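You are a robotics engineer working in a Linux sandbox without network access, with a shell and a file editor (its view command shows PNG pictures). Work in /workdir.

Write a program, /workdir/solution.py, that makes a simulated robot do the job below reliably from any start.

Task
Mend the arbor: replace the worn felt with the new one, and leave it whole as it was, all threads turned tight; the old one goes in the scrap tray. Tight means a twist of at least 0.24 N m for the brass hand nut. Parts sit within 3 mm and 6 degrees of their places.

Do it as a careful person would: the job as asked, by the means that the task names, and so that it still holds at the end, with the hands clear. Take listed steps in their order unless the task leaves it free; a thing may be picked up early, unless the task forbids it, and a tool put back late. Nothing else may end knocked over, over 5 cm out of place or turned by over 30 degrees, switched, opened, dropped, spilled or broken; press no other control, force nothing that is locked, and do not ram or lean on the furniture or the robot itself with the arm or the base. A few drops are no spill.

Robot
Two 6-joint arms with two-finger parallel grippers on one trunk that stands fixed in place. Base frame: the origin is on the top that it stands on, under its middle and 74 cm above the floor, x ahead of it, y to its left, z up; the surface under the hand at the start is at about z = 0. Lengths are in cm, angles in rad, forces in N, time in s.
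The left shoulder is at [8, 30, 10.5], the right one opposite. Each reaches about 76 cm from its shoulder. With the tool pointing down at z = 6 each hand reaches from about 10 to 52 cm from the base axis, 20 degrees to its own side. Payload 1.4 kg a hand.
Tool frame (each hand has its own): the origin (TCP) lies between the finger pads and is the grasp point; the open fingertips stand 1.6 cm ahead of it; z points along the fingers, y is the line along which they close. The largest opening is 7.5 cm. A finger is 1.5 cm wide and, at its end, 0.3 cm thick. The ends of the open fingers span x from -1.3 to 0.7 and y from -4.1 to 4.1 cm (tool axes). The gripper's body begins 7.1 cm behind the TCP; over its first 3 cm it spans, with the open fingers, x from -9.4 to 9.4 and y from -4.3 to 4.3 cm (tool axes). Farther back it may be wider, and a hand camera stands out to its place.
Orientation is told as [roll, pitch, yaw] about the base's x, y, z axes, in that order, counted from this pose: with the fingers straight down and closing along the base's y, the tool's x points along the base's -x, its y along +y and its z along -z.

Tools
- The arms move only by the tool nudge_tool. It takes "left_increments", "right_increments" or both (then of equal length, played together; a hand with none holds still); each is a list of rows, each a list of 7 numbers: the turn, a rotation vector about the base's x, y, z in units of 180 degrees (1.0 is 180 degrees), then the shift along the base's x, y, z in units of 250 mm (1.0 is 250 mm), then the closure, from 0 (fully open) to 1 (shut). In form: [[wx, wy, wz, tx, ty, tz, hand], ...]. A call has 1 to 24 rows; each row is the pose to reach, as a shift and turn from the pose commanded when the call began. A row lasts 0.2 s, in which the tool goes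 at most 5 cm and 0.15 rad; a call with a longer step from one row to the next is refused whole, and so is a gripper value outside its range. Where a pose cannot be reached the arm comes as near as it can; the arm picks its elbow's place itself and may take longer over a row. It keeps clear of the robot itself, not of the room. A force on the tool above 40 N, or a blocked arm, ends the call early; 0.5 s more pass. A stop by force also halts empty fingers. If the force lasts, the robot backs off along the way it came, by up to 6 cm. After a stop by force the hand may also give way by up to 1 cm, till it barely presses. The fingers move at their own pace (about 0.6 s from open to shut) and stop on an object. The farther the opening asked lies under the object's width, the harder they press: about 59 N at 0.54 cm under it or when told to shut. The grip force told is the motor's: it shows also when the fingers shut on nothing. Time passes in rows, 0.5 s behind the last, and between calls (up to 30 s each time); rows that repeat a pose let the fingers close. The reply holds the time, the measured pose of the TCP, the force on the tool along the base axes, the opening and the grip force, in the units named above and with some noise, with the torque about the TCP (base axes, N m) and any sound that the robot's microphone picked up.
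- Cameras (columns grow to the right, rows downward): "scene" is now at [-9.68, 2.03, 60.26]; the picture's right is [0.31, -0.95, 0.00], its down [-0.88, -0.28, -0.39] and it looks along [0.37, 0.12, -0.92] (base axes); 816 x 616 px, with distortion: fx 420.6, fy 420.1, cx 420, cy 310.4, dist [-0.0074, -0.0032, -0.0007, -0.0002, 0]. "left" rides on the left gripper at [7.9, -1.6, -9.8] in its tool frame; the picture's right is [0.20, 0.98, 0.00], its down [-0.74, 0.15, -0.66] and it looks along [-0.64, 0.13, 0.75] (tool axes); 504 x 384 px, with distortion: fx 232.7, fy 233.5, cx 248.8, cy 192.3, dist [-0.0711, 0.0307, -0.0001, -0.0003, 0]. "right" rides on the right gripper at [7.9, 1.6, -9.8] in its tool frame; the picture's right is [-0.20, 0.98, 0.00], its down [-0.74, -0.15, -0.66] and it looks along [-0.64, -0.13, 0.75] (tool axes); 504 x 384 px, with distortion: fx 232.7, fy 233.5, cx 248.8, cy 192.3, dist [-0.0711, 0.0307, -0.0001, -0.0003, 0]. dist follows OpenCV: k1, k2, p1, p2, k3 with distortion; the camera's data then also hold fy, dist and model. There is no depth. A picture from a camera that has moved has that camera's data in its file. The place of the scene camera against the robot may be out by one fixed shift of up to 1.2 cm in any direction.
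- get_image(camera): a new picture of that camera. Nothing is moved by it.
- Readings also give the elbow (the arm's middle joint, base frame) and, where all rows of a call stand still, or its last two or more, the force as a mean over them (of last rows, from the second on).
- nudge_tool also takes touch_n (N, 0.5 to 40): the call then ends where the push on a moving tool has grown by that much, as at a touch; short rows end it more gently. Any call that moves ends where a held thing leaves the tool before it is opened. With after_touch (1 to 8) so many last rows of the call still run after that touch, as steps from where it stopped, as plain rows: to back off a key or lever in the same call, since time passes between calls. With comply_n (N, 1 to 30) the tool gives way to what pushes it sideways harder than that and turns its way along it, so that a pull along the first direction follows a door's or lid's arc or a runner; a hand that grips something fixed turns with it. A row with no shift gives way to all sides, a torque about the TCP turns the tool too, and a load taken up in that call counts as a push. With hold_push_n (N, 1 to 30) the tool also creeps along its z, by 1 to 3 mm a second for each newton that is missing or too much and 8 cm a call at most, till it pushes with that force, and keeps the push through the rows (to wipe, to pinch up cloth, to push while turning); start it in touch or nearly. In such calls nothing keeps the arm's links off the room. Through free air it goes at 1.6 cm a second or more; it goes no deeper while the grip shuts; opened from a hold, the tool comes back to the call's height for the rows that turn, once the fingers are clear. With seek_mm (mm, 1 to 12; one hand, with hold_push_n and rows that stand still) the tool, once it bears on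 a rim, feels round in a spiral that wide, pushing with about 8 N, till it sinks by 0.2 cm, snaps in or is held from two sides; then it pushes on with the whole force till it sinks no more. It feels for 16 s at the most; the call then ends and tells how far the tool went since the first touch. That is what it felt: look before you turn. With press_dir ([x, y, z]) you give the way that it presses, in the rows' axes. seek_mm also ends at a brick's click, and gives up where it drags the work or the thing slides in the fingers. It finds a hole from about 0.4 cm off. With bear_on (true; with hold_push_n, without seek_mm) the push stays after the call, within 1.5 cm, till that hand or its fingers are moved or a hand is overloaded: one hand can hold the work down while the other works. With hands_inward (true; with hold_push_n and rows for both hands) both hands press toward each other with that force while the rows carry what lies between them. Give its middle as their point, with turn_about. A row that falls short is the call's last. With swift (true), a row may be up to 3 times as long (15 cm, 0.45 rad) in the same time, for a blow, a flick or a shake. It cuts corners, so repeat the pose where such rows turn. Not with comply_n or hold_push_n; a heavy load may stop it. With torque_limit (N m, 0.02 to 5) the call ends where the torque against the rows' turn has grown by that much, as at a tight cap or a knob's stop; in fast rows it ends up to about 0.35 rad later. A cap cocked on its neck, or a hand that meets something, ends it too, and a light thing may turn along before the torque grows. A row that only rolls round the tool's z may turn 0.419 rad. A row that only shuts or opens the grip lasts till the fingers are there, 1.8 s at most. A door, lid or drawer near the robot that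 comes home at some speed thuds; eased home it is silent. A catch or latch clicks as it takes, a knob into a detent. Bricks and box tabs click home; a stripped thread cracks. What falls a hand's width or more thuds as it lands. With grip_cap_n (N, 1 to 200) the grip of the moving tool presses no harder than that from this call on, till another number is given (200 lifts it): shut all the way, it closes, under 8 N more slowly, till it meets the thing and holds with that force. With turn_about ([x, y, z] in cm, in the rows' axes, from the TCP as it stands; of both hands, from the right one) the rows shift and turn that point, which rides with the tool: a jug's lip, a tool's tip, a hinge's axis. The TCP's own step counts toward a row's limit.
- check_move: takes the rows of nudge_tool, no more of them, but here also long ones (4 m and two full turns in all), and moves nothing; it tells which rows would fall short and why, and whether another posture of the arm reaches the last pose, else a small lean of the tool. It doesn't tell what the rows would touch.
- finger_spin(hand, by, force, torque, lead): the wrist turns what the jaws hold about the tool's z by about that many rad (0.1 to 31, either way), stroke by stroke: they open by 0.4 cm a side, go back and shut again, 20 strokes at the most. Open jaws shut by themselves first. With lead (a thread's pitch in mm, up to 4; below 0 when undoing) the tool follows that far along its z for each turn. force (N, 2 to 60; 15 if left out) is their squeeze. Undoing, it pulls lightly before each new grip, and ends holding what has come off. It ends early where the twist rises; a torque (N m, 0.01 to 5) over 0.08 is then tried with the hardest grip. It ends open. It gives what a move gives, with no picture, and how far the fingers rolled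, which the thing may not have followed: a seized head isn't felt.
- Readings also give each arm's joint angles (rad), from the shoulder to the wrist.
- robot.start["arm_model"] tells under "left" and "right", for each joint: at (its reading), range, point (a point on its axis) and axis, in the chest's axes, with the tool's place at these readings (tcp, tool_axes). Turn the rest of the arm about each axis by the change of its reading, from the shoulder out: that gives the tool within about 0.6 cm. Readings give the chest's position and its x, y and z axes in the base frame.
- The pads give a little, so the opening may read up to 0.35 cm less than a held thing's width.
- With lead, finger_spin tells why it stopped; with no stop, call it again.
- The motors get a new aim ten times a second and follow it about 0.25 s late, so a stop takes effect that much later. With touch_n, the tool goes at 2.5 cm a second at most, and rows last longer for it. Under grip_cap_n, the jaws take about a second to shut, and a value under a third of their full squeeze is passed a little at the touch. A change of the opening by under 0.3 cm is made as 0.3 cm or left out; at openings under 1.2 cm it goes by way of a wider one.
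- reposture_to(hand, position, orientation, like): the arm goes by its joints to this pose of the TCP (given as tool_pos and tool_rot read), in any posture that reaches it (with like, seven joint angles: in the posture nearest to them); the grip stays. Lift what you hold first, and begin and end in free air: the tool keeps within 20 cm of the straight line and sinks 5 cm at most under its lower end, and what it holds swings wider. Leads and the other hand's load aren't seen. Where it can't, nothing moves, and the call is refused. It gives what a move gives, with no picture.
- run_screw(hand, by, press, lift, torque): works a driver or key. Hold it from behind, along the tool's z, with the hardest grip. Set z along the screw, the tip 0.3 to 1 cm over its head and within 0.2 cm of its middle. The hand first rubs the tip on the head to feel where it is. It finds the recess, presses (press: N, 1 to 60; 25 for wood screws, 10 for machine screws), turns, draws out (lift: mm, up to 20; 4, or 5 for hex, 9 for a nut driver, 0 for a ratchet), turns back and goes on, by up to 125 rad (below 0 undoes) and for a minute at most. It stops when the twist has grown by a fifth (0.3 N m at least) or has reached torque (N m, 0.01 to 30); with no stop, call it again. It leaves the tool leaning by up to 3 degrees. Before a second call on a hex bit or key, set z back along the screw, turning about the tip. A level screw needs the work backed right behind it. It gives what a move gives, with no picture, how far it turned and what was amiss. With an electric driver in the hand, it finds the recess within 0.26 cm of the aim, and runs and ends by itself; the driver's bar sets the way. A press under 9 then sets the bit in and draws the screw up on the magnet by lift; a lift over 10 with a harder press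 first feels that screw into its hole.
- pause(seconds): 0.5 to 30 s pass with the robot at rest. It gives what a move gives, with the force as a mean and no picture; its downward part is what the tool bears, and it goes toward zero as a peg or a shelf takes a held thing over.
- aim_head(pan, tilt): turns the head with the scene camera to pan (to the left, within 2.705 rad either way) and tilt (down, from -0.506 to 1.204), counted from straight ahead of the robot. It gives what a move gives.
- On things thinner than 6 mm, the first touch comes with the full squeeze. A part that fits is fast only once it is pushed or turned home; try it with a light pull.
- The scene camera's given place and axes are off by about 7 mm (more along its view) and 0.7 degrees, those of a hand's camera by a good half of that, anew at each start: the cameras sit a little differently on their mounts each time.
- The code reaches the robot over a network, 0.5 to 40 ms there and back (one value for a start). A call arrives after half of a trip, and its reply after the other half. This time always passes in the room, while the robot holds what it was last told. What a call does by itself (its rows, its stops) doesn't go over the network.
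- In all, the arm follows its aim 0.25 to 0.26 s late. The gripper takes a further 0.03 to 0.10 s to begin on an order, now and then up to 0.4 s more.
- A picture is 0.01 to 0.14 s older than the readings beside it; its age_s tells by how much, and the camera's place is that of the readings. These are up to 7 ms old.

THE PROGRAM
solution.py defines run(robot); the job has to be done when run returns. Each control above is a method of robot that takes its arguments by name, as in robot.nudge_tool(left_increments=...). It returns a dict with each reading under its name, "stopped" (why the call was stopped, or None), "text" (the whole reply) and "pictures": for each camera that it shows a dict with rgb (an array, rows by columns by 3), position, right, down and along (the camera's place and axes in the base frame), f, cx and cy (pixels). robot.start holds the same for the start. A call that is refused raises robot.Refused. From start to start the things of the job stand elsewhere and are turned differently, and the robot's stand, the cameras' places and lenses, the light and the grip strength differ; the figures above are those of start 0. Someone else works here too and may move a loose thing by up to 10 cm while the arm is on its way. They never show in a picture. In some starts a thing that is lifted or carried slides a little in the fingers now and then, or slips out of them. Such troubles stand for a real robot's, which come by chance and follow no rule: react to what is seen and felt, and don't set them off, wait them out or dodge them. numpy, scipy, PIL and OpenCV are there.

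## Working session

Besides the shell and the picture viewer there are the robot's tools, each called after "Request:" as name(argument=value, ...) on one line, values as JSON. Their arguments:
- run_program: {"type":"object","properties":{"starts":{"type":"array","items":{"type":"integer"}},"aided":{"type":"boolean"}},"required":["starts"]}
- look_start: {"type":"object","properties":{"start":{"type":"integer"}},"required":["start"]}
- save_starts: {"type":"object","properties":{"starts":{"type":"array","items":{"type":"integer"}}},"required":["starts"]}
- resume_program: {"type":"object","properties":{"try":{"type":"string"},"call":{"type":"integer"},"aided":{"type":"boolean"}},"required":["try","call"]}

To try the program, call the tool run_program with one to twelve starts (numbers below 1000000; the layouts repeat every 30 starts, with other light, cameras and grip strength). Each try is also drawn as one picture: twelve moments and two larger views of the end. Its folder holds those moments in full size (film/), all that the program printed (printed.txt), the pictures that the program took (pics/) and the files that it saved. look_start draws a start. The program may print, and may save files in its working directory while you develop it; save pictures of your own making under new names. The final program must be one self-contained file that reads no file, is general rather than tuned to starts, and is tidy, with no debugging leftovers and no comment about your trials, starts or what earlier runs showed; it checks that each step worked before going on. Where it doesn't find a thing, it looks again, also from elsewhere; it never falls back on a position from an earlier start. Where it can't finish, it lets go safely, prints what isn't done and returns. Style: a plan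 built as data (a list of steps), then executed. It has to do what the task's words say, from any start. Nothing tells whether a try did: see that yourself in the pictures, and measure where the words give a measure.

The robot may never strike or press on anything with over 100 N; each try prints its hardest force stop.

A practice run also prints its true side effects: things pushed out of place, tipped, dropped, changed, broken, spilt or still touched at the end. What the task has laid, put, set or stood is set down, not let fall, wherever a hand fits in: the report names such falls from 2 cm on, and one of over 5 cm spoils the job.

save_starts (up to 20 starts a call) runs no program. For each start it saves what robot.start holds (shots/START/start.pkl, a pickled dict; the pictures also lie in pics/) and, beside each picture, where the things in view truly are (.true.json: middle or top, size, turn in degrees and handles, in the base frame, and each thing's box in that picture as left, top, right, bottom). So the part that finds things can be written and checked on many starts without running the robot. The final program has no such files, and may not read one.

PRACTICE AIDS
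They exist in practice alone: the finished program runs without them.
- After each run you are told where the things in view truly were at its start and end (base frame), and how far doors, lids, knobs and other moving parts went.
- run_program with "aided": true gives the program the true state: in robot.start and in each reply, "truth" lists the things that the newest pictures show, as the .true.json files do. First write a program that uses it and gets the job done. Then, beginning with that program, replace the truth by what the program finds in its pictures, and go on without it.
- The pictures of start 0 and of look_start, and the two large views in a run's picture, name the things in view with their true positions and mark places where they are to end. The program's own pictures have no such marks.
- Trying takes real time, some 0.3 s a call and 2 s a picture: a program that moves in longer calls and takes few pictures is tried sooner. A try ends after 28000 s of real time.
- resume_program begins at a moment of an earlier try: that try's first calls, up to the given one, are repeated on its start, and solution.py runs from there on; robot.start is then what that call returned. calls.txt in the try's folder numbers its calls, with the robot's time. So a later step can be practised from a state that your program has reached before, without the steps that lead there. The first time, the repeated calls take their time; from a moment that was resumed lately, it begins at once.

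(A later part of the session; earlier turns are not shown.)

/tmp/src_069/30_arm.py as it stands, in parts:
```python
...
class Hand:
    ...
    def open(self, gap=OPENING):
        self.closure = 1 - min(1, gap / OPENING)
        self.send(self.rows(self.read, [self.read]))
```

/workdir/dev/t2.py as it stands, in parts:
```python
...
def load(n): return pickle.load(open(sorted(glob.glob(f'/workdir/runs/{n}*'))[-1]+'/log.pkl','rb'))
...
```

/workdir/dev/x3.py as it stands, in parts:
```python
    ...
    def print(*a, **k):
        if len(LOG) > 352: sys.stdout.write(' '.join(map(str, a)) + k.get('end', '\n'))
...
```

Request:
run_program(starts=[3000,3001,3002,3003,3004,3005,3006,3007,3008,3009,3010,3011])

```text
start 3000: the program ran to its end; ended at 614 s after 345 calls; force stops 0; side effects: none; picture: runs/070_start3000/film.png
truly, at the start (base frame, cm): new felt middle [18.1, 21.3, 1.3], turned -82.0 degrees; steel flange middle [19.0, 7.0, 11.5], turned -90.0 degrees; brass hand nut middle [19.0, 7.0, 12.9], turned -90.0 degrees; worn felt middle [19.0, 7.0, 9.7], turned -90.0 degrees; tray top [15.0, -10.0, 0.4], turned -90.0 degrees; leaflet middle [38.0, -5.1, 13.3], turned -81.0 degrees; dial gauge middle [23.0, 50.0, 6.2], turned -90.0 degrees; scrap tray middle [15.0, -10.0, 1.5], turned -90.0 degrees; gauge holder middle [23.0, 50.0, 2.4], turned -90.0 degrees; black clamp knob middle [9.0, 45.0, 1.1], turned 90.0 degrees; leaflet middle [41.9, 68.0, 13.3], turned -90.0 degrees; blue gauge arm middle [10.4, 53.0, 1.2], turned -86.0 degrees
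truly, at the end (base frame, cm): new felt middle [19.0, 7.0, 9.6], turned -175.0 degrees; steel flange middle [19.0, 7.0, 11.4], turned -63.0 degrees; brass hand nut middle [19.0, 7.0, 12.9], turned 162.0 degrees; worn felt middle [15.1, -9.8, 1.7], turned -107.0 degrees; tray top [15.0, -10.0, 0.4], turned -90.0 degrees; dial gauge middle [23.0, 50.0, 6.2], turned -90.0 degrees; gauge holder middle [23.0, 50.0, 2.4], turned -90.0 degrees; leaflet middle [38.0, -5.1, 13.3], turned -81.0 degrees; scrap tray middle [15.0, -10.0, 1.5], turned -90.0 degrees; black clamp knob middle [9.0, 45.0, 1.1], turned 90.0 degrees; blue gauge arm middle [10.4, 53.0, 1.2], turned -86.0 degrees; granite gauge stand middle [18.0, 68.0, 9.1], turned -90.0 degrees; leaflet middle [41.9, 68.0, 13.3], turned -90.0 degrees
The arbor is mended.

start 3001: the program ran to its end; ended at 585 s after 321 calls; force stops 0; side effects: none; picture: runs/070_start3001/film.png
truly, at the start (base frame, cm): new felt middle [16.3, 22.6, 1.3], turned 7.0 degrees; steel flange middle [19.0, 7.0, 11.5], turned -90.0 degrees; brass hand nut middle [19.0, 7.0, 12.9], turned -90.0 degrees; worn felt middle [19.0, 7.0, 9.7], turned -90.0 degrees; tray top [15.0, -10.0, 0.4], turned -90.0 degrees; dial gauge middle [23.0, 50.0, 6.2], turned -90.0 degrees; gauge holder middle [23.0, 50.0, 2.4], turned -90.0 degrees; leaflet middle [43.0, -1.9, 13.3], turned -83.0 degrees; scrap tray middle [15.0, -10.0, 1.5], turned -90.0 degrees; black clamp knob middle [9.0, 45.0, 1.1], turned 90.0 degrees; leaflet middle [41.9, 68.0, 13.3], turned -90.0 degrees; blue gauge arm middle [10.4, 53.0, 1.2], turned -86.0 degrees; granite gauge stand middle [18.0, 68.0, 9.1], turned -90.0 degrees
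truly, at the end (base frame, cm): new felt middle [19.0, 7.0, 9.6], turned -57.0 degrees; steel flange middle [19.0, 7.0, 11.4], turned -97.0 degrees; brass hand nut middle [19.0, 7.0, 12.9], turned 161.0 degrees; worn felt middle [15.2, -10.3, 1.7], turned -107.0 degrees; tray top [15.0, -10.0, 0.4], turned -90.0 degrees; dial gauge middle [23.0, 50.0, 6.2], turned -90.0 degrees; gauge holder middle [23.0, 50.0, 2.4], turned -90.0 degrees; black clamp knob middle [9.0, 45.0, 1.1], turned 90.0 degrees; leaflet middle [43.0, -1.9, 13.3], turned -83.0 degrees; blue gauge arm middle [10.4, 53.0, 1.2], turned -86.0 degrees; scrap tray middle [15.0, -10.0, 1.5], turned -90.0 degrees; granite gauge stand middle [18.0, 68.0, 9.1], turned -90.0 degrees; leaflet middle [41.9, 68.0, 13.3], turned -90.0 degrees
The arbor is mended.

start 3002: the program ran to its end; ended at 595 s after 334 calls; force stops 0; side effects: none; picture: runs/070_start3002/film.png
truly, at the start (base frame, cm): new felt middle [25.6, 18.8, 1.3], turned -44.0 degrees; steel flange middle [19.0, 7.0, 11.5], turned -90.0 degrees; brass hand nut middle [19.0, 7.0, 12.9], turned -90.0 degrees; worn felt middle [19.0, 7.0, 9.7], turned -90.0 degrees; tray top [15.0, -10.0, 0.4], turned -90.0 degrees; gauge holder middle [23.0, 50.0, 2.4], turned -90.0 degrees; black clamp knob middle [9.0, 45.0, 1.1], turned 90.0 degrees; leaflet middle [45.6, 4.5, 13.3], turned -90.0 degrees; blue gauge arm middle [10.4, 53.0, 1.2], turned -86.0 degrees; scrap tray middle [15.0, -10.0, 1.5], turned -90.0 degrees; leaflet middle [41.9, 68.0, 13.3], turned -90.0 degrees; granite gauge stand middle [18.0, 68.0, 9.1], turned -90.0 degrees
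truly, at the end (base frame, cm): new felt middle [19.0, 7.0, 9.6], turned -117.0 degrees; steel flange middle [19.0, 7.0, 11.4], turned -91.0 degrees; brass hand nut middle [19.0, 7.0, 12.9], turned 160.0 degrees; worn felt middle [14.5, -10.9, 1.7], turned -107.0 degrees; tray top [15.0, -10.0, 0.4], turned -90.0 degrees; gauge holder middle [23.0, 50.0, 2.4], turned -90.0 degrees; black clamp knob middle [9.0, 45.0, 1.1], turned 90.0 degrees; leaflet middle [45.6, 4.5, 13.3], turned -90.0 degrees; blue gauge arm middle [10.4, 53.0, 1.2], turned -86.0 degrees; scrap tray middle [15.0, -10.0, 1.5], turned -90.0 degrees; leaflet middle [41.9, 68.0, 13.3], turned -90.0 degrees; granite gauge stand middle [18.0, 68.0, 9.1], turned -90.0 degrees
The arbor is mended.

start 3003: the program ran to its end; ended at 1058 s after 690 calls; force stops 0; side effects: none; picture: runs/070_start3003/film.png
truly, at the start (base frame, cm): new felt middle [13.0, 14.7, 1.3], turned 17.0 degrees; steel flange middle [19.0, 7.0, 11.5], turned -90.0 degrees; brass hand nut middle [19.0, 7.0, 12.9], turned -90.0 degrees; worn felt middle [19.0, 7.0, 9.7], turned -90.0 degrees; tray top [15.0, -10.0, 0.4], turned -90.0 degrees; gauge holder middle [23.0, 50.0, 2.4], turned -90.0 degrees; black clamp knob middle [9.0, 45.0, 1.1], turned 90.0 degrees; leaflet middle [45.7, 3.1, 13.3], turned -90.0 degrees; blue gauge arm middle [10.4, 53.0, 1.2], turned -86.0 degrees; scrap tray middle [15.0, -10.0, 1.5], turned -90.0 degrees; leaflet middle [41.9, 68.0, 13.3], turned -90.0 degrees; granite gauge stand middle [18.0, 68.0, 9.1], turned -90.0 degrees
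truly, at the end (base frame, cm): new felt middle [19.0, 7.0, 9.6], turned -95.0 degrees; steel flange middle [19.0, 7.0, 11.4], turned -100.0 degrees; brass hand nut middle [19.0, 7.0, 12.9], turned -34.0 degrees; worn felt middle [15.3, -10.2, 1.7], turned -108.0 degrees; tray top [15.0, -10.0, 0.4], turned -90.0 degrees; dial gauge middle [23.0, 50.0, 6.2], turned -90.0 degrees; gauge holder middle [23.0, 50.0, 2.4], turned -90.0 degrees; black clamp knob middle [9.0, 45.0, 1.1], turned 90.0 degrees; blue gauge arm middle [10.4, 53.0, 1.2], turned -86.0 degrees; leaflet middle [45.7, 3.1, 13.3], turned -90.0 degrees; scrap tray middle [15.0, -10.0, 1.5], turned -90.0 degrees; leaflet middle [41.9, 68.0, 13.3], turned -90.0 degrees; granite gauge stand middle [18.0, 68.0, 9.1], turned -90.0 degrees
put the new felt on the spindle: the new felt lies slanted in the fingers
tighten the nut: the nut does not stay tight
tighten the nut: the nut does not stay tight
tighten the nut: the nut does not stay tight
The arbor is mended.

start 3004: the program ran to its end; ended at 642 s after 342 calls; force stops 0; side effects: none; picture: runs/070_start3004/film.png
truly, at the start (base frame, cm): new felt middle [19.2, 21.1, 1.3], turned 13.0 degrees; steel flange middle [19.0, 7.0, 11.5], turned -90.0 degrees; brass hand nut middle [19.0, 7.0, 12.9], turned -90.0 degrees; worn felt middle [19.0, 7.0, 9.7], turned -90.0 degrees; tray top [15.0, -10.0, 0.4], turned -90.0 degrees; dial gauge middle [23.0, 50.0, 6.2], turned -90.0 degrees; gauge holder middle [23.0, 50.0, 2.4], turned -90.0 degrees; leaflet middle [40.4, 1.3, 13.3], turned -100.0 degrees; scrap tray middle [15.0, -10.0, 1.5], turned -90.0 degrees; black clamp knob middle [9.0, 45.0, 1.1], turned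 90.0 degrees; leaflet middle [41.9, 68.0, 13.3], turned -90.0 degrees; blue gauge arm middle [10.4, 53.0, 1.2], turned -86.0 degrees; granite gauge stand middle [18.0, 68.0, 9.1], turned -90.0 degrees
truly, at the end (base frame, cm): new felt middle [19.0, 7.0, 9.6], turned -48.0 degrees; steel flange middle [19.0, 7.0, 11.4], turned -70.0 degrees; brass hand nut middle [19.0, 7.0, 12.9], turned 67.0 degrees; worn felt middle [15.2, -10.1, 1.7], turned -109.0 degrees; tray top [15.0, -10.0, 0.4], turned -90.0 degrees; leaflet middle [40.4, 1.3, 13.3], turned -100.0 degrees; dial gauge middle [23.0, 50.0, 6.2], turned -90.0 degrees; gauge holder middle [23.0, 50.0, 2.4], turned -90.0 degrees; black clamp knob middle [9.0, 45.0, 1.1], turned 90.0 degrees; scrap tray middle [15.0, -10.0, 1.5], turned -90.0 degrees; blue gauge arm middle [10.4, 53.0, 1.2], turned -86.0 degrees
The arbor is mended.

start 3005: the program ran to its end; ended at 843 s after 525 calls; force stops 0; side effects: none; picture: runs/070_start3005/film.png
truly, at the start (base frame, cm): new felt middle [24.2, 28.2, 1.3], turned 32.0 degrees; steel flange middle [19.0, 7.0, 11.5], turned -90.0 degrees; brass hand nut middle [19.0, 7.0, 12.9], turned -90.0 degrees; worn felt middle [19.0, 7.0, 9.7], turned -90.0 degrees; tray top [15.0, -10.0, 0.4], turned -90.0 degrees; gauge holder middle [23.0, 50.0, 2.4], turned -90.0 degrees; leaflet middle [40.3, 3.7, 13.3], turned -93.0 degrees; black clamp knob middle [9.0, 45.0, 1.1], turned 90.0 degrees; blue gauge arm middle [10.4, 53.0, 1.2], turned -86.0 degrees; scrap tray middle [15.0, -10.0, 1.5], turned -90.0 degrees; leaflet middle [41.9, 68.0, 13.3], turned -90.0 degrees; granite gauge stand middle [18.0, 68.0, 9.1], turned -90.0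 degrees
truly, at the end (base frame, cm): new felt middle [19.0, 7.0, 9.6], turned -69.0 degrees; steel flange middle [19.0, 7.0, 11.4], turned -95.0 degrees; brass hand nut middle [19.0, 7.0, 12.9], turned -166.0 degrees; worn felt middle [15.1, -10.5, 1.7], turned -130.0 degrees; tray top [15.0, -10.0, 0.4], turned -90.0 degrees; dial gauge middle [23.0, 50.0, 6.2], turned -90.0 degrees; gauge holder middle [23.0, 50.0, 2.4], turned -90.0 degrees; black clamp knob middle [9.0, 45.0, 1.1], turned 90.0 degrees; leaflet middle [40.3, 3.7, 13.3], turned -93.0 degrees; blue gauge arm middle [10.4, 53.0, 1.2], turned -86.0 degrees; scrap tray middle [15.0, -10.0, 1.5], turned -90.0 degrees; granite gauge stand middle [18.0, 68.0, 9.1], turned -90.0 degrees; leaflet middle [41.9, 68.0, 13.3], turned -90.0 degrees
put the flange back: the part slipped out of the fingers
screw the nut down: the part slipped out of the fingers
screw the nut down: the brass hand nut lies slanted in the fingers
screw the nut down: the brass hand nut lies slanted in the fingers
tighten the nut: the nut does not stay tight
The arbor is mended.

start 3006: the program ran to its end; ended at 574 s after 327 calls; force stops 0; side effects: none; picture: runs/070_start3006/film.png
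truly, at the start (base frame, cm): new felt middle [26.2, 25.4, 1.3], turned -79.0 degrees; steel flange middle [19.0, 7.0, 11.5], turned -90.0 degrees; brass hand nut middle [19.0, 7.0, 12.9], turned -90.0 degrees; worn felt middle [19.0, 7.0, 9.7], turned -90.0 degrees; tray top [15.0, -10.0, 0.4], turned -90.0 degrees; gauge holder middle [23.0, 50.0, 2.4], turned -90.0 degrees; black clamp knob middle [9.0, 45.0, 1.1], turned 90.0 degrees; leaflet middle [45.1, 4.1, 13.3], turned -86.0 degrees; blue gauge arm middle [10.4, 53.0, 1.2], turned -86.0 degrees; scrap tray middle [15.0, -10.0, 1.5], turned -90.0 degrees; leaflet middle [41.9, 68.0, 13.3], turned -90.0 degrees; granite gauge stand middle [18.0, 68.0, 9.1], turned -90.0 degrees
truly, at the end (base frame, cm): new felt middle [19.0, 7.0, 9.6], turned -68.0 degrees; steel flange middle [19.0, 7.0, 11.4], turned -88.0 degrees; brass hand nut middle [19.0, 7.0, 12.9], turned -169.0 degrees; worn felt middle [14.8, -10.0, 1.7], turned -108.0 degrees; tray top [15.0, -10.0, 0.4], turned -90.0 degrees; leaflet middle [45.1, 4.1, 13.3], turned -86.0 degrees; gauge holder middle [23.0, 50.0, 2.4], turned -90.0 degrees; black clamp knob middle [9.0, 45.0, 1.1], turned 90.0 degrees; scrap tray middle [15.0, -10.0, 1.5], turned -90.0 degrees; blue gauge arm middle [10.4, 53.0, 1.2], turned -86.0 degrees
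The arbor is mended.

start 3007: the program ran to its end; ended at 591 s after 341 calls; force stops 0; side effects: none; picture: runs/070_start3007/film.png
truly, at the start (base frame, cm): new felt middle [26.5, 2.5, 1.3], turned 17.0 degrees; steel flange middle [19.0, 7.0, 11.5], turned -90.0 degrees; brass hand nut middle [19.0, 7.0, 12.9], turned -90.0 degrees; worn felt middle [19.0, 7.0, 9.7], turned -90.0 degrees; tray top [15.0, -10.0, 0.4], turned -90.0 degrees; leaflet middle [44.1, 16.0, 13.3], turned -89.0 degrees; gauge holder middle [23.0, 50.0, 2.4], turned -90.0 degrees; black clamp knob middle [9.0, 45.0, 1.1], turned 90.0 degrees; blue gauge arm middle [10.4, 53.0, 1.2], turned -86.0 degrees; scrap tray middle [15.0, -10.0, 1.5], turned -90.0 degrees; leaflet middle [41.9, 68.0, 13.3], turned -90.0 degrees; granite gauge stand middle [18.0, 68.0, 9.1], turned -90.0 degrees
truly, at the end (base frame, cm): new felt middle [19.0, 7.0, 9.6], turned -43.0 degrees; steel flange middle [19.0, 7.0, 11.4], turned -84.0 degrees; brass hand nut middle [19.0, 7.0, 12.9], turned -168.0 degrees; worn felt middle [15.2, -10.1, 1.7], turned -107.0 degrees; tray top [15.0, -10.0, 0.4], turned -90.0 degrees; leaflet middle [44.1, 16.0, 13.3], turned -89.0 degrees; dial gauge middle [23.0, 50.0, 6.2], turned -90.0 degrees; gauge holder middle [23.0, 50.0, 2.4], turned -90.0 degrees; black clamp knob middle [9.0, 45.0, 1.1], turned 90.0 degrees; scrap tray middle [15.0, -10.0, 1.5], turned -90.0 degrees; blue gauge arm middle [10.4, 53.0, 1.2], turned -86.0 degrees
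The arbor is mended.

start 3008: the program ran to its end; ended at 595 s after 339 calls; force stops 0; side effects: none; picture: runs/070_start3008/film.png
truly, at the start (base frame, cm): new felt middle [11.8, 13.5, 1.3], turned -159.0 degrees; steel flange middle [19.0, 7.0, 11.5], turned -90.0 degrees; brass hand nut middle [19.0, 7.0, 12.9], turned -90.0 degrees; worn felt middle [19.0, 7.0, 9.7], turned -90.0 degrees; tray top [15.0, -10.0, 0.4], turned -90.0 degrees; dial gauge middle [23.0, 50.0, 6.2], turned -90.0 degrees; gauge holder middle [23.0, 50.0, 2.4], turned -90.0 degrees; black clamp knob middle [9.0, 45.0, 1.1], turned 90.0 degrees; blue gauge arm middle [10.4, 53.0, 1.2], turned -86.0 degrees; leaflet middle [41.9, 68.0, 13.3], turned -90.0 degrees; scrap tray middle [15.0, -10.0, 1.5], turned -90.0 degrees; leaflet middle [41.5, 5.6, 13.3], turned -82.0 degrees; granite gauge stand middle [18.0, 68.0, 9.1], turned -90.0 degrees
truly, at the end (base frame, cm): new felt middle [19.0, 7.0, 9.6], turned -57.0 degrees; steel flange middle [19.0, 7.0, 11.4], turned -124.0 degrees; brass hand nut middle [19.0, 7.0, 12.9], turned 162.0 degrees; worn felt middle [15.0, -9.7, 1.7], turned -130.0 degrees; tray top [15.0, -10.0, 0.4], turned -90.0 degrees; leaflet middle [41.5, 5.6, 13.3], turned -82.0 degrees; dial gauge middle [23.0, 50.0, 6.2], turned -90.0 degrees; black clamp knob middle [9.0, 45.0, 1.1], turned 90.0 degrees; gauge holder middle [23.0, 50.0, 2.4], turned -90.0 degrees; scrap tray middle [15.0, -10.0, 1.5], turned -90.0 degrees; blue gauge arm middle [10.4, 53.0, 1.2], turned -86.0 degrees
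The arbor is mended.

start 3009: the program ran to its end; ended at 590 s after 327 calls; force stops 0; side effects: none; picture: runs/070_start3009/film.png
truly, at the start (base frame, cm): new felt middle [23.9, 21.9, 1.3], turned 114.0 degrees; steel flange middle [19.0, 7.0, 11.5], turned -90.0 degrees; brass hand nut middle [19.0, 7.0, 12.9], turned -90.0 degrees; worn felt middle [19.0, 7.0, 9.7], turned -90.0 degrees; tray top [15.0, -10.0, 0.4], turned -90.0 degrees; leaflet middle [42.4, 17.3, 13.3], turned -83.0 degrees; gauge holder middle [23.0, 50.0, 2.4], turned -90.0 degrees; black clamp knob middle [9.0, 45.0, 1.1], turned 90.0 degrees; blue gauge arm middle [10.4, 53.0, 1.2], turned -86.0 degrees; scrap tray middle [15.0, -10.0, 1.5], turned -90.0 degrees; leaflet middle [41.9, 68.0, 13.3], turned -90.0 degrees; granite gauge stand middle [18.0, 68.0, 9.1], turned -90.0 degrees
truly, at the end (base frame, cm): new felt middle [19.0, 7.0, 9.6], turned -178.0 degrees; steel flange middle [19.0, 7.0, 11.4], turned -73.0 degrees; brass hand nut middle [19.0, 7.0, 12.9], turned 161.0 degrees; worn felt middle [14.6, -10.9, 1.7], turned -110.0 degrees; tray top [15.0, -10.0, 0.4], turned -90.0 degrees; leaflet middle [42.4, 17.3, 13.3], turned -83.0 degrees; dial gauge middle [23.0, 50.0, 6.2], turned -90.0 degrees; black clamp knob middle [9.0, 45.0, 1.1], turned 90.0 degrees; scrap tray middle [15.0, -10.0, 1.5], turned -90.0 degrees; gauge holder middle [23.0, 50.0, 2.4], turned -90.0 degrees; blue gauge arm middle [10.4, 53.0, 1.2], turned -86.0 degrees
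The arbor is mended.

start 3010: the program ran to its end; ended at 604 s after 345 calls; force stops 0; side effects: none; picture: runs/070_start3010/film.png
truly, at the start (base frame, cm): new felt middle [22.2, 28.3, 1.3], turned -115.0 degrees; steel flange middle [19.0, 7.0, 11.5], turned -90.0 degrees; brass hand nut middle [19.0, 7.0, 12.9], turned -90.0 degrees; worn felt middle [19.0, 7.0, 9.7], turned -90.0 degrees; tray top [15.0, -10.0, 0.4], turned -90.0 degrees; dial gauge middle [23.0, 50.0, 6.2], turned -90.0 degrees; gauge holder middle [23.0, 50.0, 2.4], turned -90.0 degrees; leaflet middle [38.7, 0.5, 13.3], turned -89.0 degrees; scrap tray middle [15.0, -10.0, 1.5], turned -90.0 degrees; black clamp knob middle [9.0, 45.0, 1.1], turned 90.0 degrees; leaflet middle [41.9, 68.0, 13.3], turned -90.0 degrees; blue gauge arm middle [10.4, 53.0, 1.2], turned -86.0 degrees; granite gauge stand middle [18.0, 68.0, 9.1], turned -90.0 degrees
truly, at the end (base frame, cm): new felt middle [19.0, 7.0, 9.6], turned 161.0 degrees; steel flange middle [19.0, 7.0, 11.4], turned -97.0 degrees; brass hand nut middle [19.0, 7.0, 12.9], turned -165.0 degrees; worn felt middle [15.1, -10.4, 1.7], turned -131.0 degrees; tray top [15.0, -10.0, 0.4], turned -90.0 degrees; dial gauge middle [23.0, 50.0, 6.2], turned -90.0 degrees; leaflet middle [38.7, 0.5, 13.3], turned -89.0 degrees; gauge holder middle [23.0, 50.0, 2.4], turned -90.0 degrees; black clamp knob middle [9.0, 45.0, 1.1], turned 90.0 degrees; scrap tray middle [15.0, -10.0, 1.5], turned -90.0 degrees; blue gauge arm middle [10.4, 53.0, 1.2], turned -86.0 degrees
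The arbor is mended.

start 3011: the program ran to its end; ended at 2584 s after 1260 calls; force stops 0; side effects: none; picture: runs/070_start3011/film.png
truly, at the start (base frame, cm): new felt middle [18.7, 18.3, 1.3], turned 60.0 degrees; steel flange middle [19.0, 7.0, 11.5], turned -90.0 degrees; brass hand nut middle [19.0, 7.0, 12.9], turned -90.0 degrees; worn felt middle [19.0, 7.0, 9.7], turned -90.0 degrees; tray top [15.0, -10.0, 0.4], turned -90.0 degrees; leaflet middle [45.0, 14.6, 13.3], turned -82.0 degrees; gauge holder middle [23.0, 50.0, 2.4], turned -90.0 degrees; black clamp knob middle [9.0, 45.0, 1.1], turned 90.0 degrees; blue gauge arm middle [10.4, 53.0, 1.2], turned -86.0 degrees; scrap tray middle [15.0, -10.0, 1.5], turned -90.0 degrees; leaflet middle [41.9, 68.0, 13.3], turned -90.0 degrees; granite gauge stand middle [18.0, 68.0, 9.1], turned -90.0 degrees
truly, at the end (base frame, cm): new felt middle [18.7, 18.3, 1.3], turned 60.0 degrees; steel flange middle [19.0, 7.0, 11.5], turned -90.0 degrees; worn felt middle [19.0, 7.0, 9.7], turned -90.0 degrees; tray top [15.0, -10.0, 0.4], turned -90.0 degrees; scrap tray middle [15.0, -10.0, 1.5], turned -90.0 degrees; leaflet middle [45.0, 14.6, 13.3], turned -82.0 degrees; black clamp knob middle [9.0, 45.0, 1.1], turned 90.0 degrees
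unscrew the nut and lay it aside: the part slipped out of the fingers
unscrew the nut and lay it aside: the brass hand nut is nowhere to be seen
unscrew the nut and lay it aside: the brass hand nut is nowhere to be seen
unscrew the nut and lay it aside: the brass hand nut is nowhere to be seen
unscrew the nut and lay it aside: the brass hand nut is nowhere to be seen
unscrew the nut and lay it aside: the brass hand nut is nowhere to be seen
unscrew the nut and lay it aside: the brass hand nut is nowhere to be seen
unscrew the nut and lay it aside: the brass hand nut is nowhere to be seen
unscrew the nut and lay it aside: the brass hand nut is nowhere to be seen
unscrew the nut and lay it aside: the brass hand nut is nowhere to be seen
unscrew the nut and lay it aside: the brass hand nut is nowhere to be seen
unscrew the nut and lay it aside: the brass hand nut is nowhere to be seen
unscrew the nut and lay it aside: the brass hand nut is nowhere to be seen
unscrew the nut and lay it aside: the brass hand nut is nowhere to be seen
unscrew the nut and lay it aside: the brass hand nut is nowhere to be seen
unscrew the nut and lay it aside: the brass hand nut is nowhere to be seen
unscrew the nut and lay it aside: the brass hand nut is nowhere to be seen
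unscrew the nut and lay it aside: the brass hand nut is nowhere to be seen
unscrew the nut and lay it aside: the brass hand nut is nowhere to be seen
unscrew the nut and lay it aside: the brass hand nut is nowhere to be seen
unscrew the nut and lay it aside: the brass hand nut is nowhere to be seen
unscrew the nut and lay it aside: the brass hand nut is nowhere to be seen
unscrew the nut and lay it aside: the brass hand nut is nowhere to be seen
unscrew the nut and lay it aside: the brass hand nut is nowhere to be seen
unscrew the nut and lay it aside: the brass hand nut is nowhere to be seen
Not done: unscrew the nut and lay it aside; take off the flange and lay it aside; put the worn felt in the scrap tray; put the new felt on the spindle; put the flange back; screw the nut down; tighten the nut; take the hand away
```

View /workdir/runs/070_start3011/film.png

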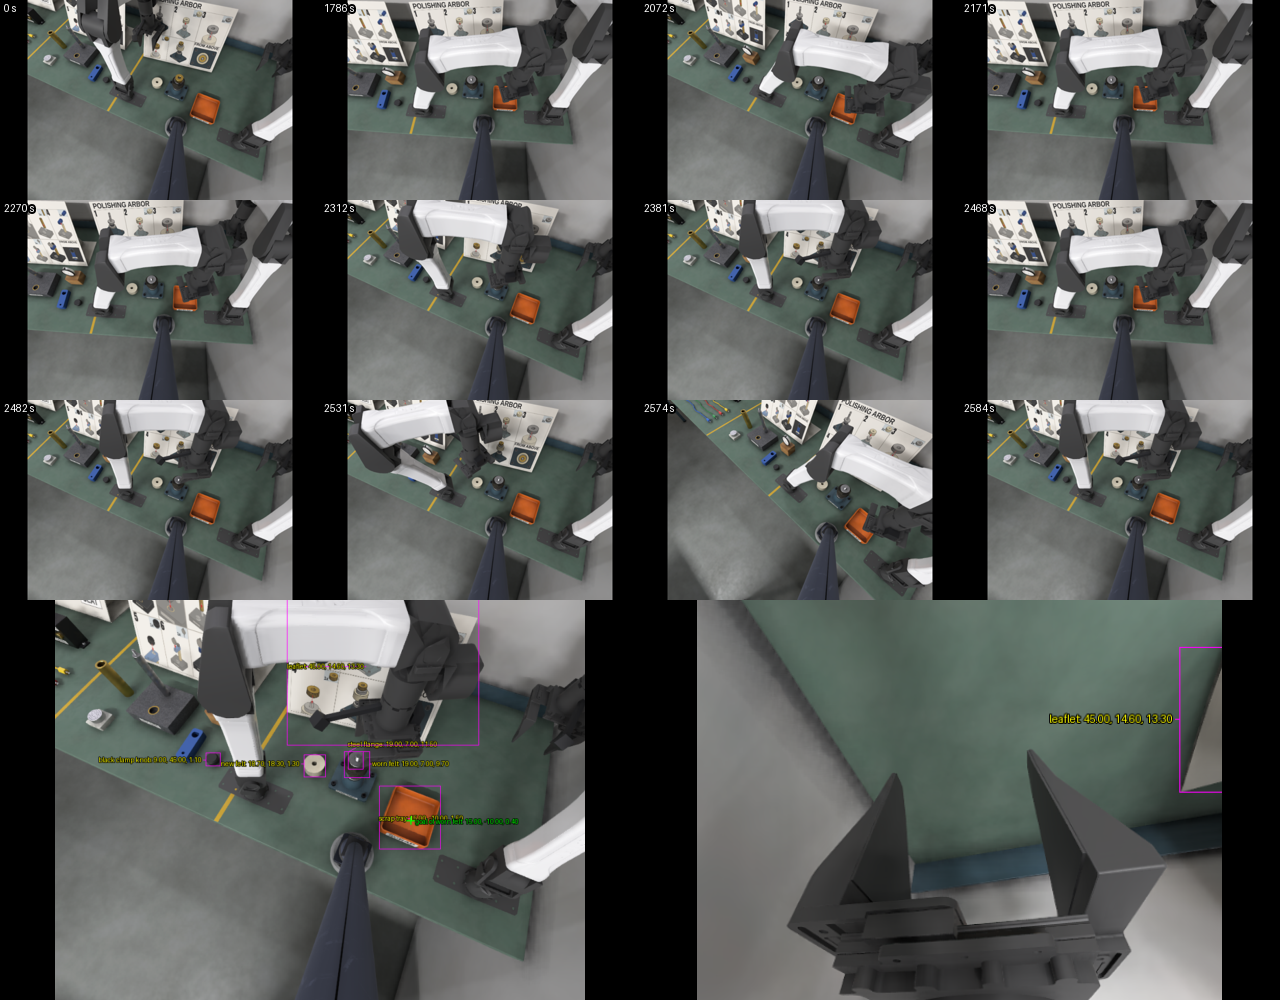

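```bash
cd /workdir && ls runs/070_start3011 runs/070_start3011/film; ls runs/070_start3011/pics | grep png | sed -n 14,45p | tr '\n' ' '; sed -n 78,112p runs/070_start3011/calls.txt | tr '\n' ';'
```

```text
runs/070_start3011:
calls.txt
film
film.png
pics
printed.txt
solution.py

runs/070_start3011/film:
00_0s.png
01_1786s.png
02_2072s.png
03_2171s.png
04_2270s.png
05_2312s.png
06_2381s.png
07_2468s.png
08_2482s.png
09_2531s.png
10_2574s.png
11_2584s.png
050_left.png 058_left.png 066_left.png 074_left.png 081_left.png 088_left.png 097_left.png 1002_left.png 1003_left.png 1004_left.png 1005_scene.png 1007_left.png 1009_left.png 1012_left.png 1013_scene.png 1015_left.png 1017_left.png 1020_left.png 1021_scene.png 1023_left.png 1025_left.png 1028_left.png 1029_scene.png 1031_left.png 1033_left.png 1035_left.png 1036_scene.png 1037_scene.png 1039_scene.png 1041_scene.png 1043_scene.png 1045_scene.png 78 158.0 s nudge_tool;79 163.1 s nudge_tool;80 164.4 s nudge_tool;81 165.6 s nudge_tool;82 166.5 s nudge_tool;83 171.6 s nudge_tool;84 171.6 s get_image;85 172.4 s nudge_tool;86 173.9 s nudge_tool;87 179.1 s nudge_tool;88 180.4 s nudge_tool;89 181.1 s nudge_tool;90 181.1 s get_image;91 184.3 s check_move;92 187.5 s nudge_tool;93 188.6 s nudge_tool;94 189.5 s nudge_tool;95 189.5 s get_image;96 189.7 s get_image;97 192.6 s nudge_tool;98 192.6 s get_image;99 195.9 s nudge_tool;100 195.9 s get_image;101 202.0 s nudge_tool;102 202.7 s nudge_tool;103 202.8 s get_image;104 202.9 s get_image;105 208.0 s nudge_tool;106 208.0 s get_image;107 211.4 s nudge_tool;108 211.4 s get_image;109 217.3 s nudge_tool;110 218.6 s nudge_tool;111 218.6 s get_image;112 218.7 s get_image;
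```

```bash
cd /workdir && ls runs/070_start3011/pics | grep png | sort -n | sed -n 18,50p | tr '\n' ' '; cat runs/070_start3011/pics/$(ls runs/070_start3011/pics | grep "left.json" | sort -n | sed -n 22p)
```

```text
081_left.png 088_left.png 097_left.png 107_left.png 114_left.png 120_left.png 121_scene.png 123_left.png 125_left.png 129_left.png 130_scene.png 132_left.png 134_left.png 138_left.png 139_scene.png 141_left.png 143_left.png 146_left.png 147_scene.png 150_left.png 152_left.png 154_left.png 155_scene.png 156_scene.png 158_scene.png 160_scene.png 162_scene.png 164_scene.png 166_left.png 167_left.png 170_left.png 171_left.png 172_left.png {"position": [17.72, -5.21, 26.52], "right": [-0.647, 0.7604, -0.0563], "down": [0.5228, 0.4961, 0.6933], "along": [0.5551, 0.4191, -0.7185], "f": 232.7, "cx": 248.8, "cy": 192.3, "fy": 233.5, "dist": [-0.0711, 0.0307, -0.0001, -0.0003, 0], "model": "radial", "age_s": 0.042}
```

```bash
cd /workdir && python3 - <<'E'
import cv2,numpy as np,json
d='runs/070_start3011/pics/'
ims=[cv2.imread(d+n+'.png') for n in ('114_left','120_left','123_left','125_left')]
for n in ('114_left','120_left','123_left','125_left'): print(n,json.load(open(d+n+'.json'))['position'],json.load(open(d+n+'.json'))['along'])
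top=np.hstack([np.vstack(ims[:2]),np.vstack(ims[2:])])
sc=cv2.imread(d+'121_scene.png'); sc=np.pad(sc,((0,768-616),(0,0),(0,0)))
im=np.hstack([top,sc]); im=(255*(im/255.)**.75).astype(np.uint8)
cv2.imwrite('v/n3011.png',im)
E
```

```text
114_left [12.44, 1.14, 26.43] [0.5351, 0.44, -0.7212]
120_left [16.12, 1.56, 23.29] [0.6856, -0.1401, -0.7143]
123_left [18.03, 6.14, 25.97] [0.5293, -0.503, -0.6832]
125_left [17.72, -5.21, 26.52] [0.5551, 0.4191, -0.7185]
```

View /workdir/v/n3011.png

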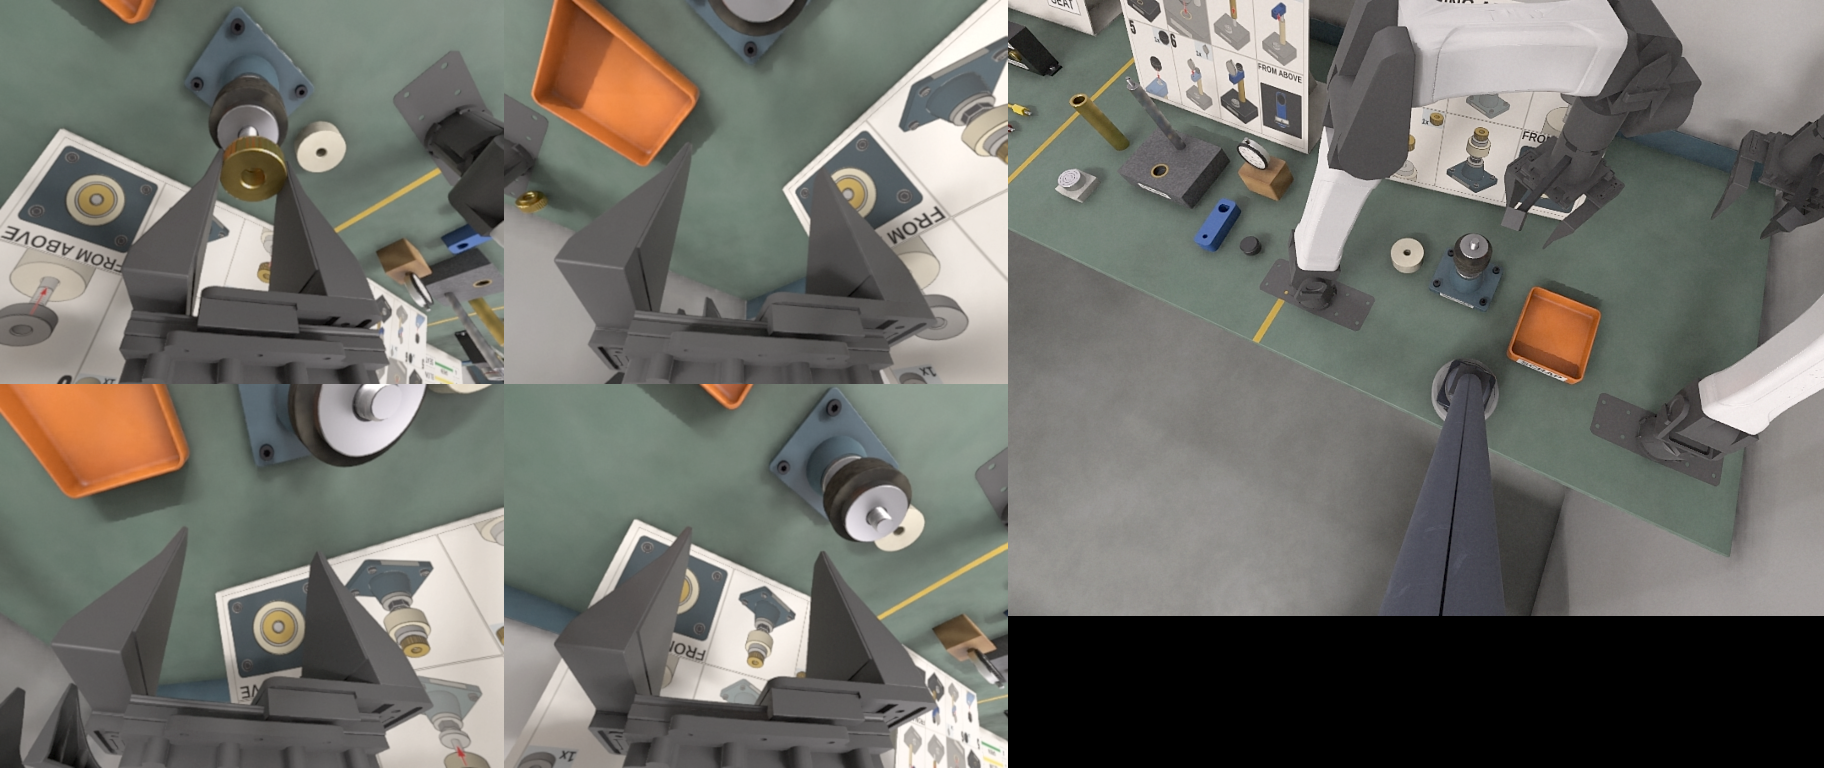

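```bash
cd /workdir; md5sum solution.py; wc -l solution.py; ls runs | tail -15; ls runs/070_start3011; cat runs/070_start3011/printed.txt | head -60
```

```text
f1642e833fbb31d47e4838fee9a959ae  solution.py
1731 solution.py
067_start2041
068_start2041
069_start2038
070_start3000
070_start3001
070_start3002
070_start3003
070_start3004
070_start3005
070_start3006
070_start3007
070_start3008
070_start3009
070_start3010
070_start3011
calls.txt
film
film.png
pics
printed.txt
solution.py
unscrew the nut and lay it aside: the part slipped out of the fingers
unscrew the nut and lay it aside: the brass hand nut is nowhere to be seen
unscrew the nut and lay it aside: the brass hand nut is nowhere to be seen
unscrew the nut and lay it aside: the brass hand nut is nowhere to be seen
unscrew the nut and lay it aside: the brass hand nut is nowhere to be seen
unscrew the nut and lay it aside: the brass hand nut is nowhere to be seen
unscrew the nut and lay it aside: the brass hand nut is nowhere to be seen
unscrew the nut and lay it aside: the brass hand nut is nowhere to be seen
unscrew the nut and lay it aside: the brass hand nut is nowhere to be seen
unscrew the nut and lay it aside: the brass hand nut is nowhere to be seen
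unscrew the nut and lay it aside: the brass hand nut is nowhere to be seen
unscrew the nut and lay it aside: the brass hand nut is nowhere to be seen
unscrew the nut and lay it aside: the brass hand nut is nowhere to be seen
unscrew the nut and lay it aside: the brass hand nut is nowhere to be seen
unscrew the nut and lay it aside: the brass hand nut is nowhere to be seen
unscrew the nut and lay it aside: the brass hand nut is nowhere to be seen
unscrew the nut and lay it aside: the brass hand nut is nowhere to be seen
unscrew the nut and lay it aside: the brass hand nut is nowhere to be seen
unscrew the nut and lay it aside: the brass hand nut is nowhere to be seen
unscrew the nut and lay it aside: the brass hand nut is nowhere to be seen
unscrew the nut and lay it aside: the brass hand nut is nowhere to be seen
unscrew the nut and lay it aside: the brass hand nut is nowhere to be seen
unscrew the nut and lay it aside: the brass hand nut is nowhere to be seen
unscrew the nut and lay it aside: the brass hand nut is nowhere to be seen
unscrew the nut and lay it aside: the brass hand nut is nowhere to be seen
Not done: unscrew the nut and lay it aside; take off the flange and lay it aside; put the worn felt in the scrap tray; put the new felt on the spindle; put the flange back; screw the nut down; tighten the nut; take the hand away
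```

View /workdir/runs/070_start3011/film.png

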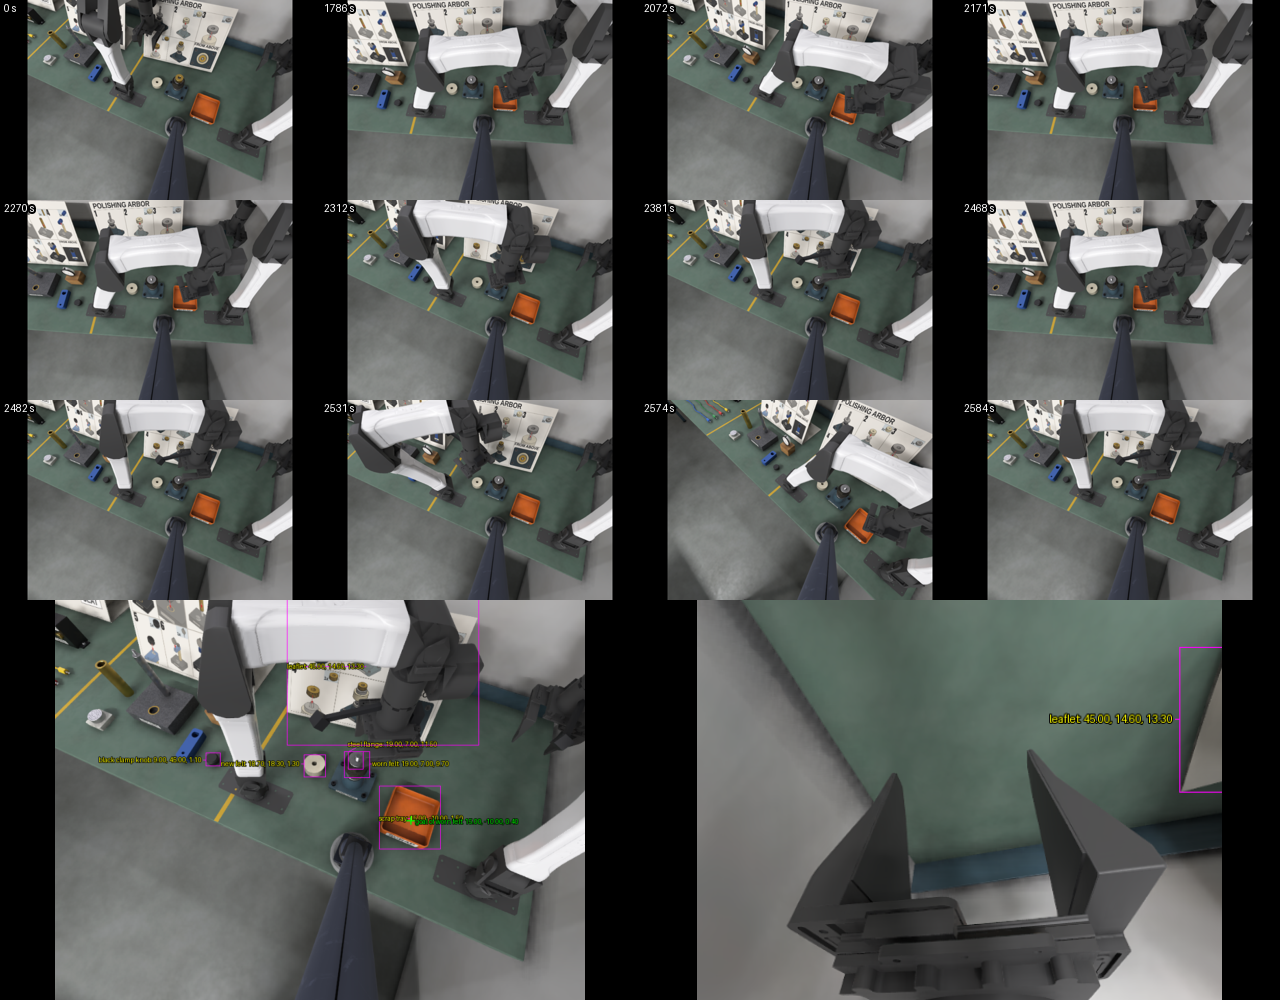

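View /workdir/runs/070_start3000/film.png

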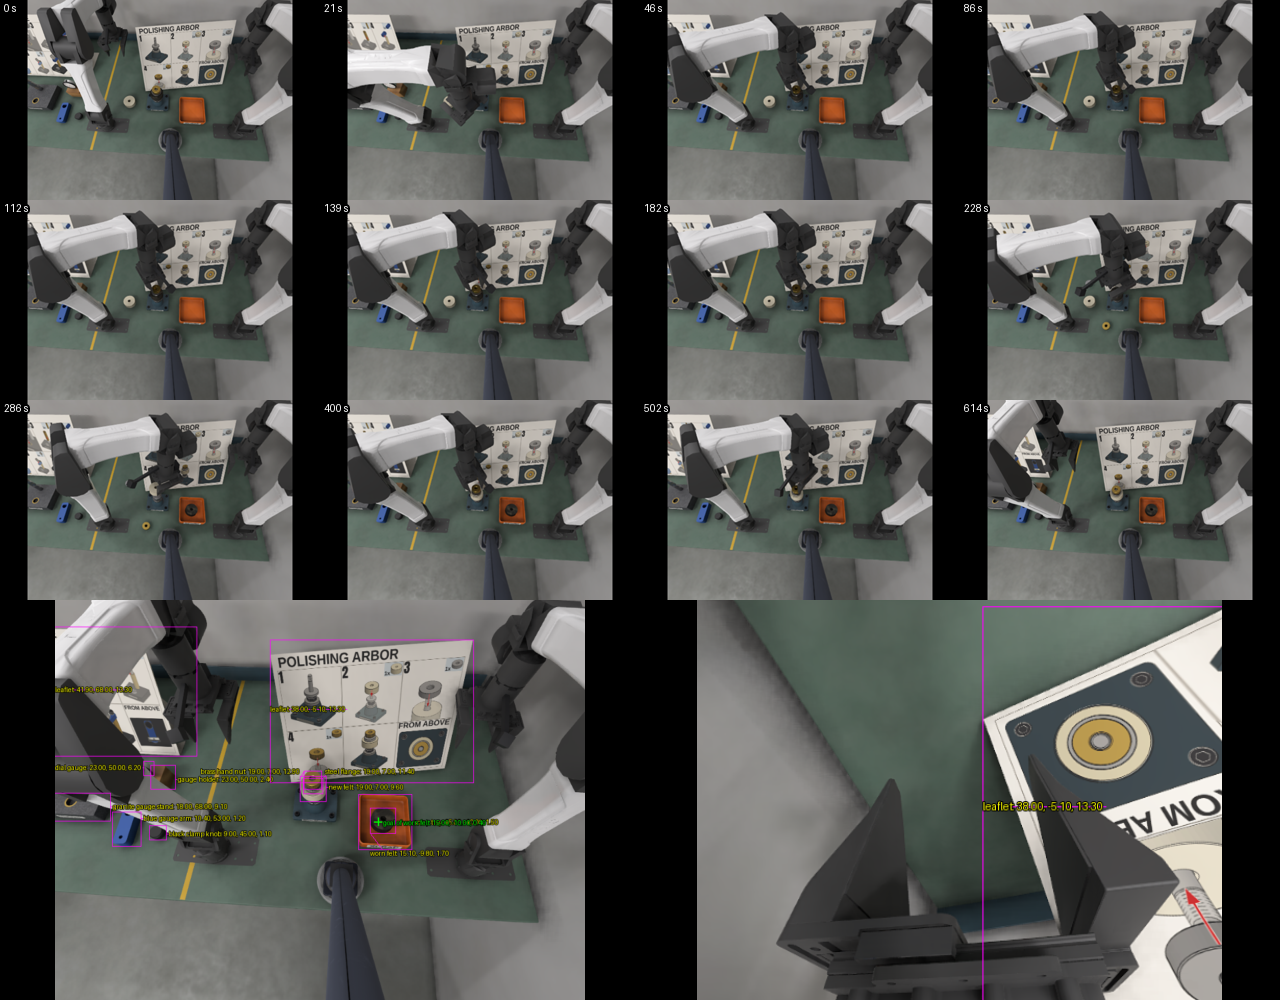

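```bash
cd /workdir; cp solution.py /tmp/solution_final_070.py; ls src dev; cat dev/resume.sh dev/build.sh; ls runs/070_start3011/pics | grep -E '^(11[5-9]|12[0-9])_'; sed -n 110,130p runs/070_start3011/calls.txt | cut -c1-260; wc -l runs/070_start3011/calls.txt
```

```text
dev:
a1.py
a2.py
a3.py
a4.py
a5.py
a6.py
a7.py
a8.py
a9.py
arborfit.py
base.py
build.sh
cam.py
collect.py
e1.py
e2.py
e3.py
e4.py
e5.py
e6.py
e7.py
e8.py
edit.py
exp.sh
fingerfit.py
fingers.pkl
fit.py
gather.py
geo.py
kin.py
offs.py
replay.py
resume.sh
sheet.py
sweep.pkl
sweep.py
t2.py
tight.py
tools.py
turns.py
vset.py
wrap.py
x1.py
x10.py
x11.py
x1b.py
x2.py
x3.py
x4.py
x6.py
x7.py
x8.py
x9.py
xlib.py
xs.py
yaws.py

src:
10_geometry.py
20_vision.py
25_find.py
30_arm.py
40_route.py
50_job.py
60_plan.py
#!/bin/bash
# resume.sh RUN CALL : make the built solution replay that run's log up to the call
cd /workdir; d=$(ls -d runs/$1* | tail -1)
sed -i "s#^RESUME = None#RESUME = ('/workdir/$d/log.pkl', $2)#" solution.py; grep -n "^$2 " $d/calls.txt; tail -1 $d/calls.txt
#!/bin/bash
# build.sh [experiment]: sources (+ experiment) + wrapper -> solution.py ; build.sh final: sources only
cd /workdir
if [ "$1" = final ]; then cat src/*.py > solution.py; elif [ -n "$1" ]; then cat src/[1-5]*.py dev/$1.py dev/wrap.py > solution.py; else cat src/*.py dev/wrap.py > solution.py; fi
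python3 -m py_compile solution.py && wc -l solution.py; rm -rf __pycache__
120_left.json
120_left.png
121_scene.json
121_scene.png
123_left.json
123_left.png
125_left.json
125_left.png
129_left.json
129_left.png
110 218.6 s nudge_tool
111 218.6 s get_image
112 218.7 s get_image
113 224.8 s nudge_tool
114 224.8 s get_image
115 228.6 s nudge_tool
116 228.6 s get_image
117 235.2 s nudge_tool
118 235.2 s get_image
119 235.4 s get_image
120 258.2 s nudge_tool
121 258.2 s get_image
122 261.5 s nudge_tool
123 261.5 s get_image
124 267.4 s nudge_tool
125 267.5 s get_image
126 267.6 s get_image
127 268.5 s get_image
128 270.6 s aim_head
129 270.6 s get_image
130 272.7 s aim_head
1260 runs/070_start3011/calls.txt
```

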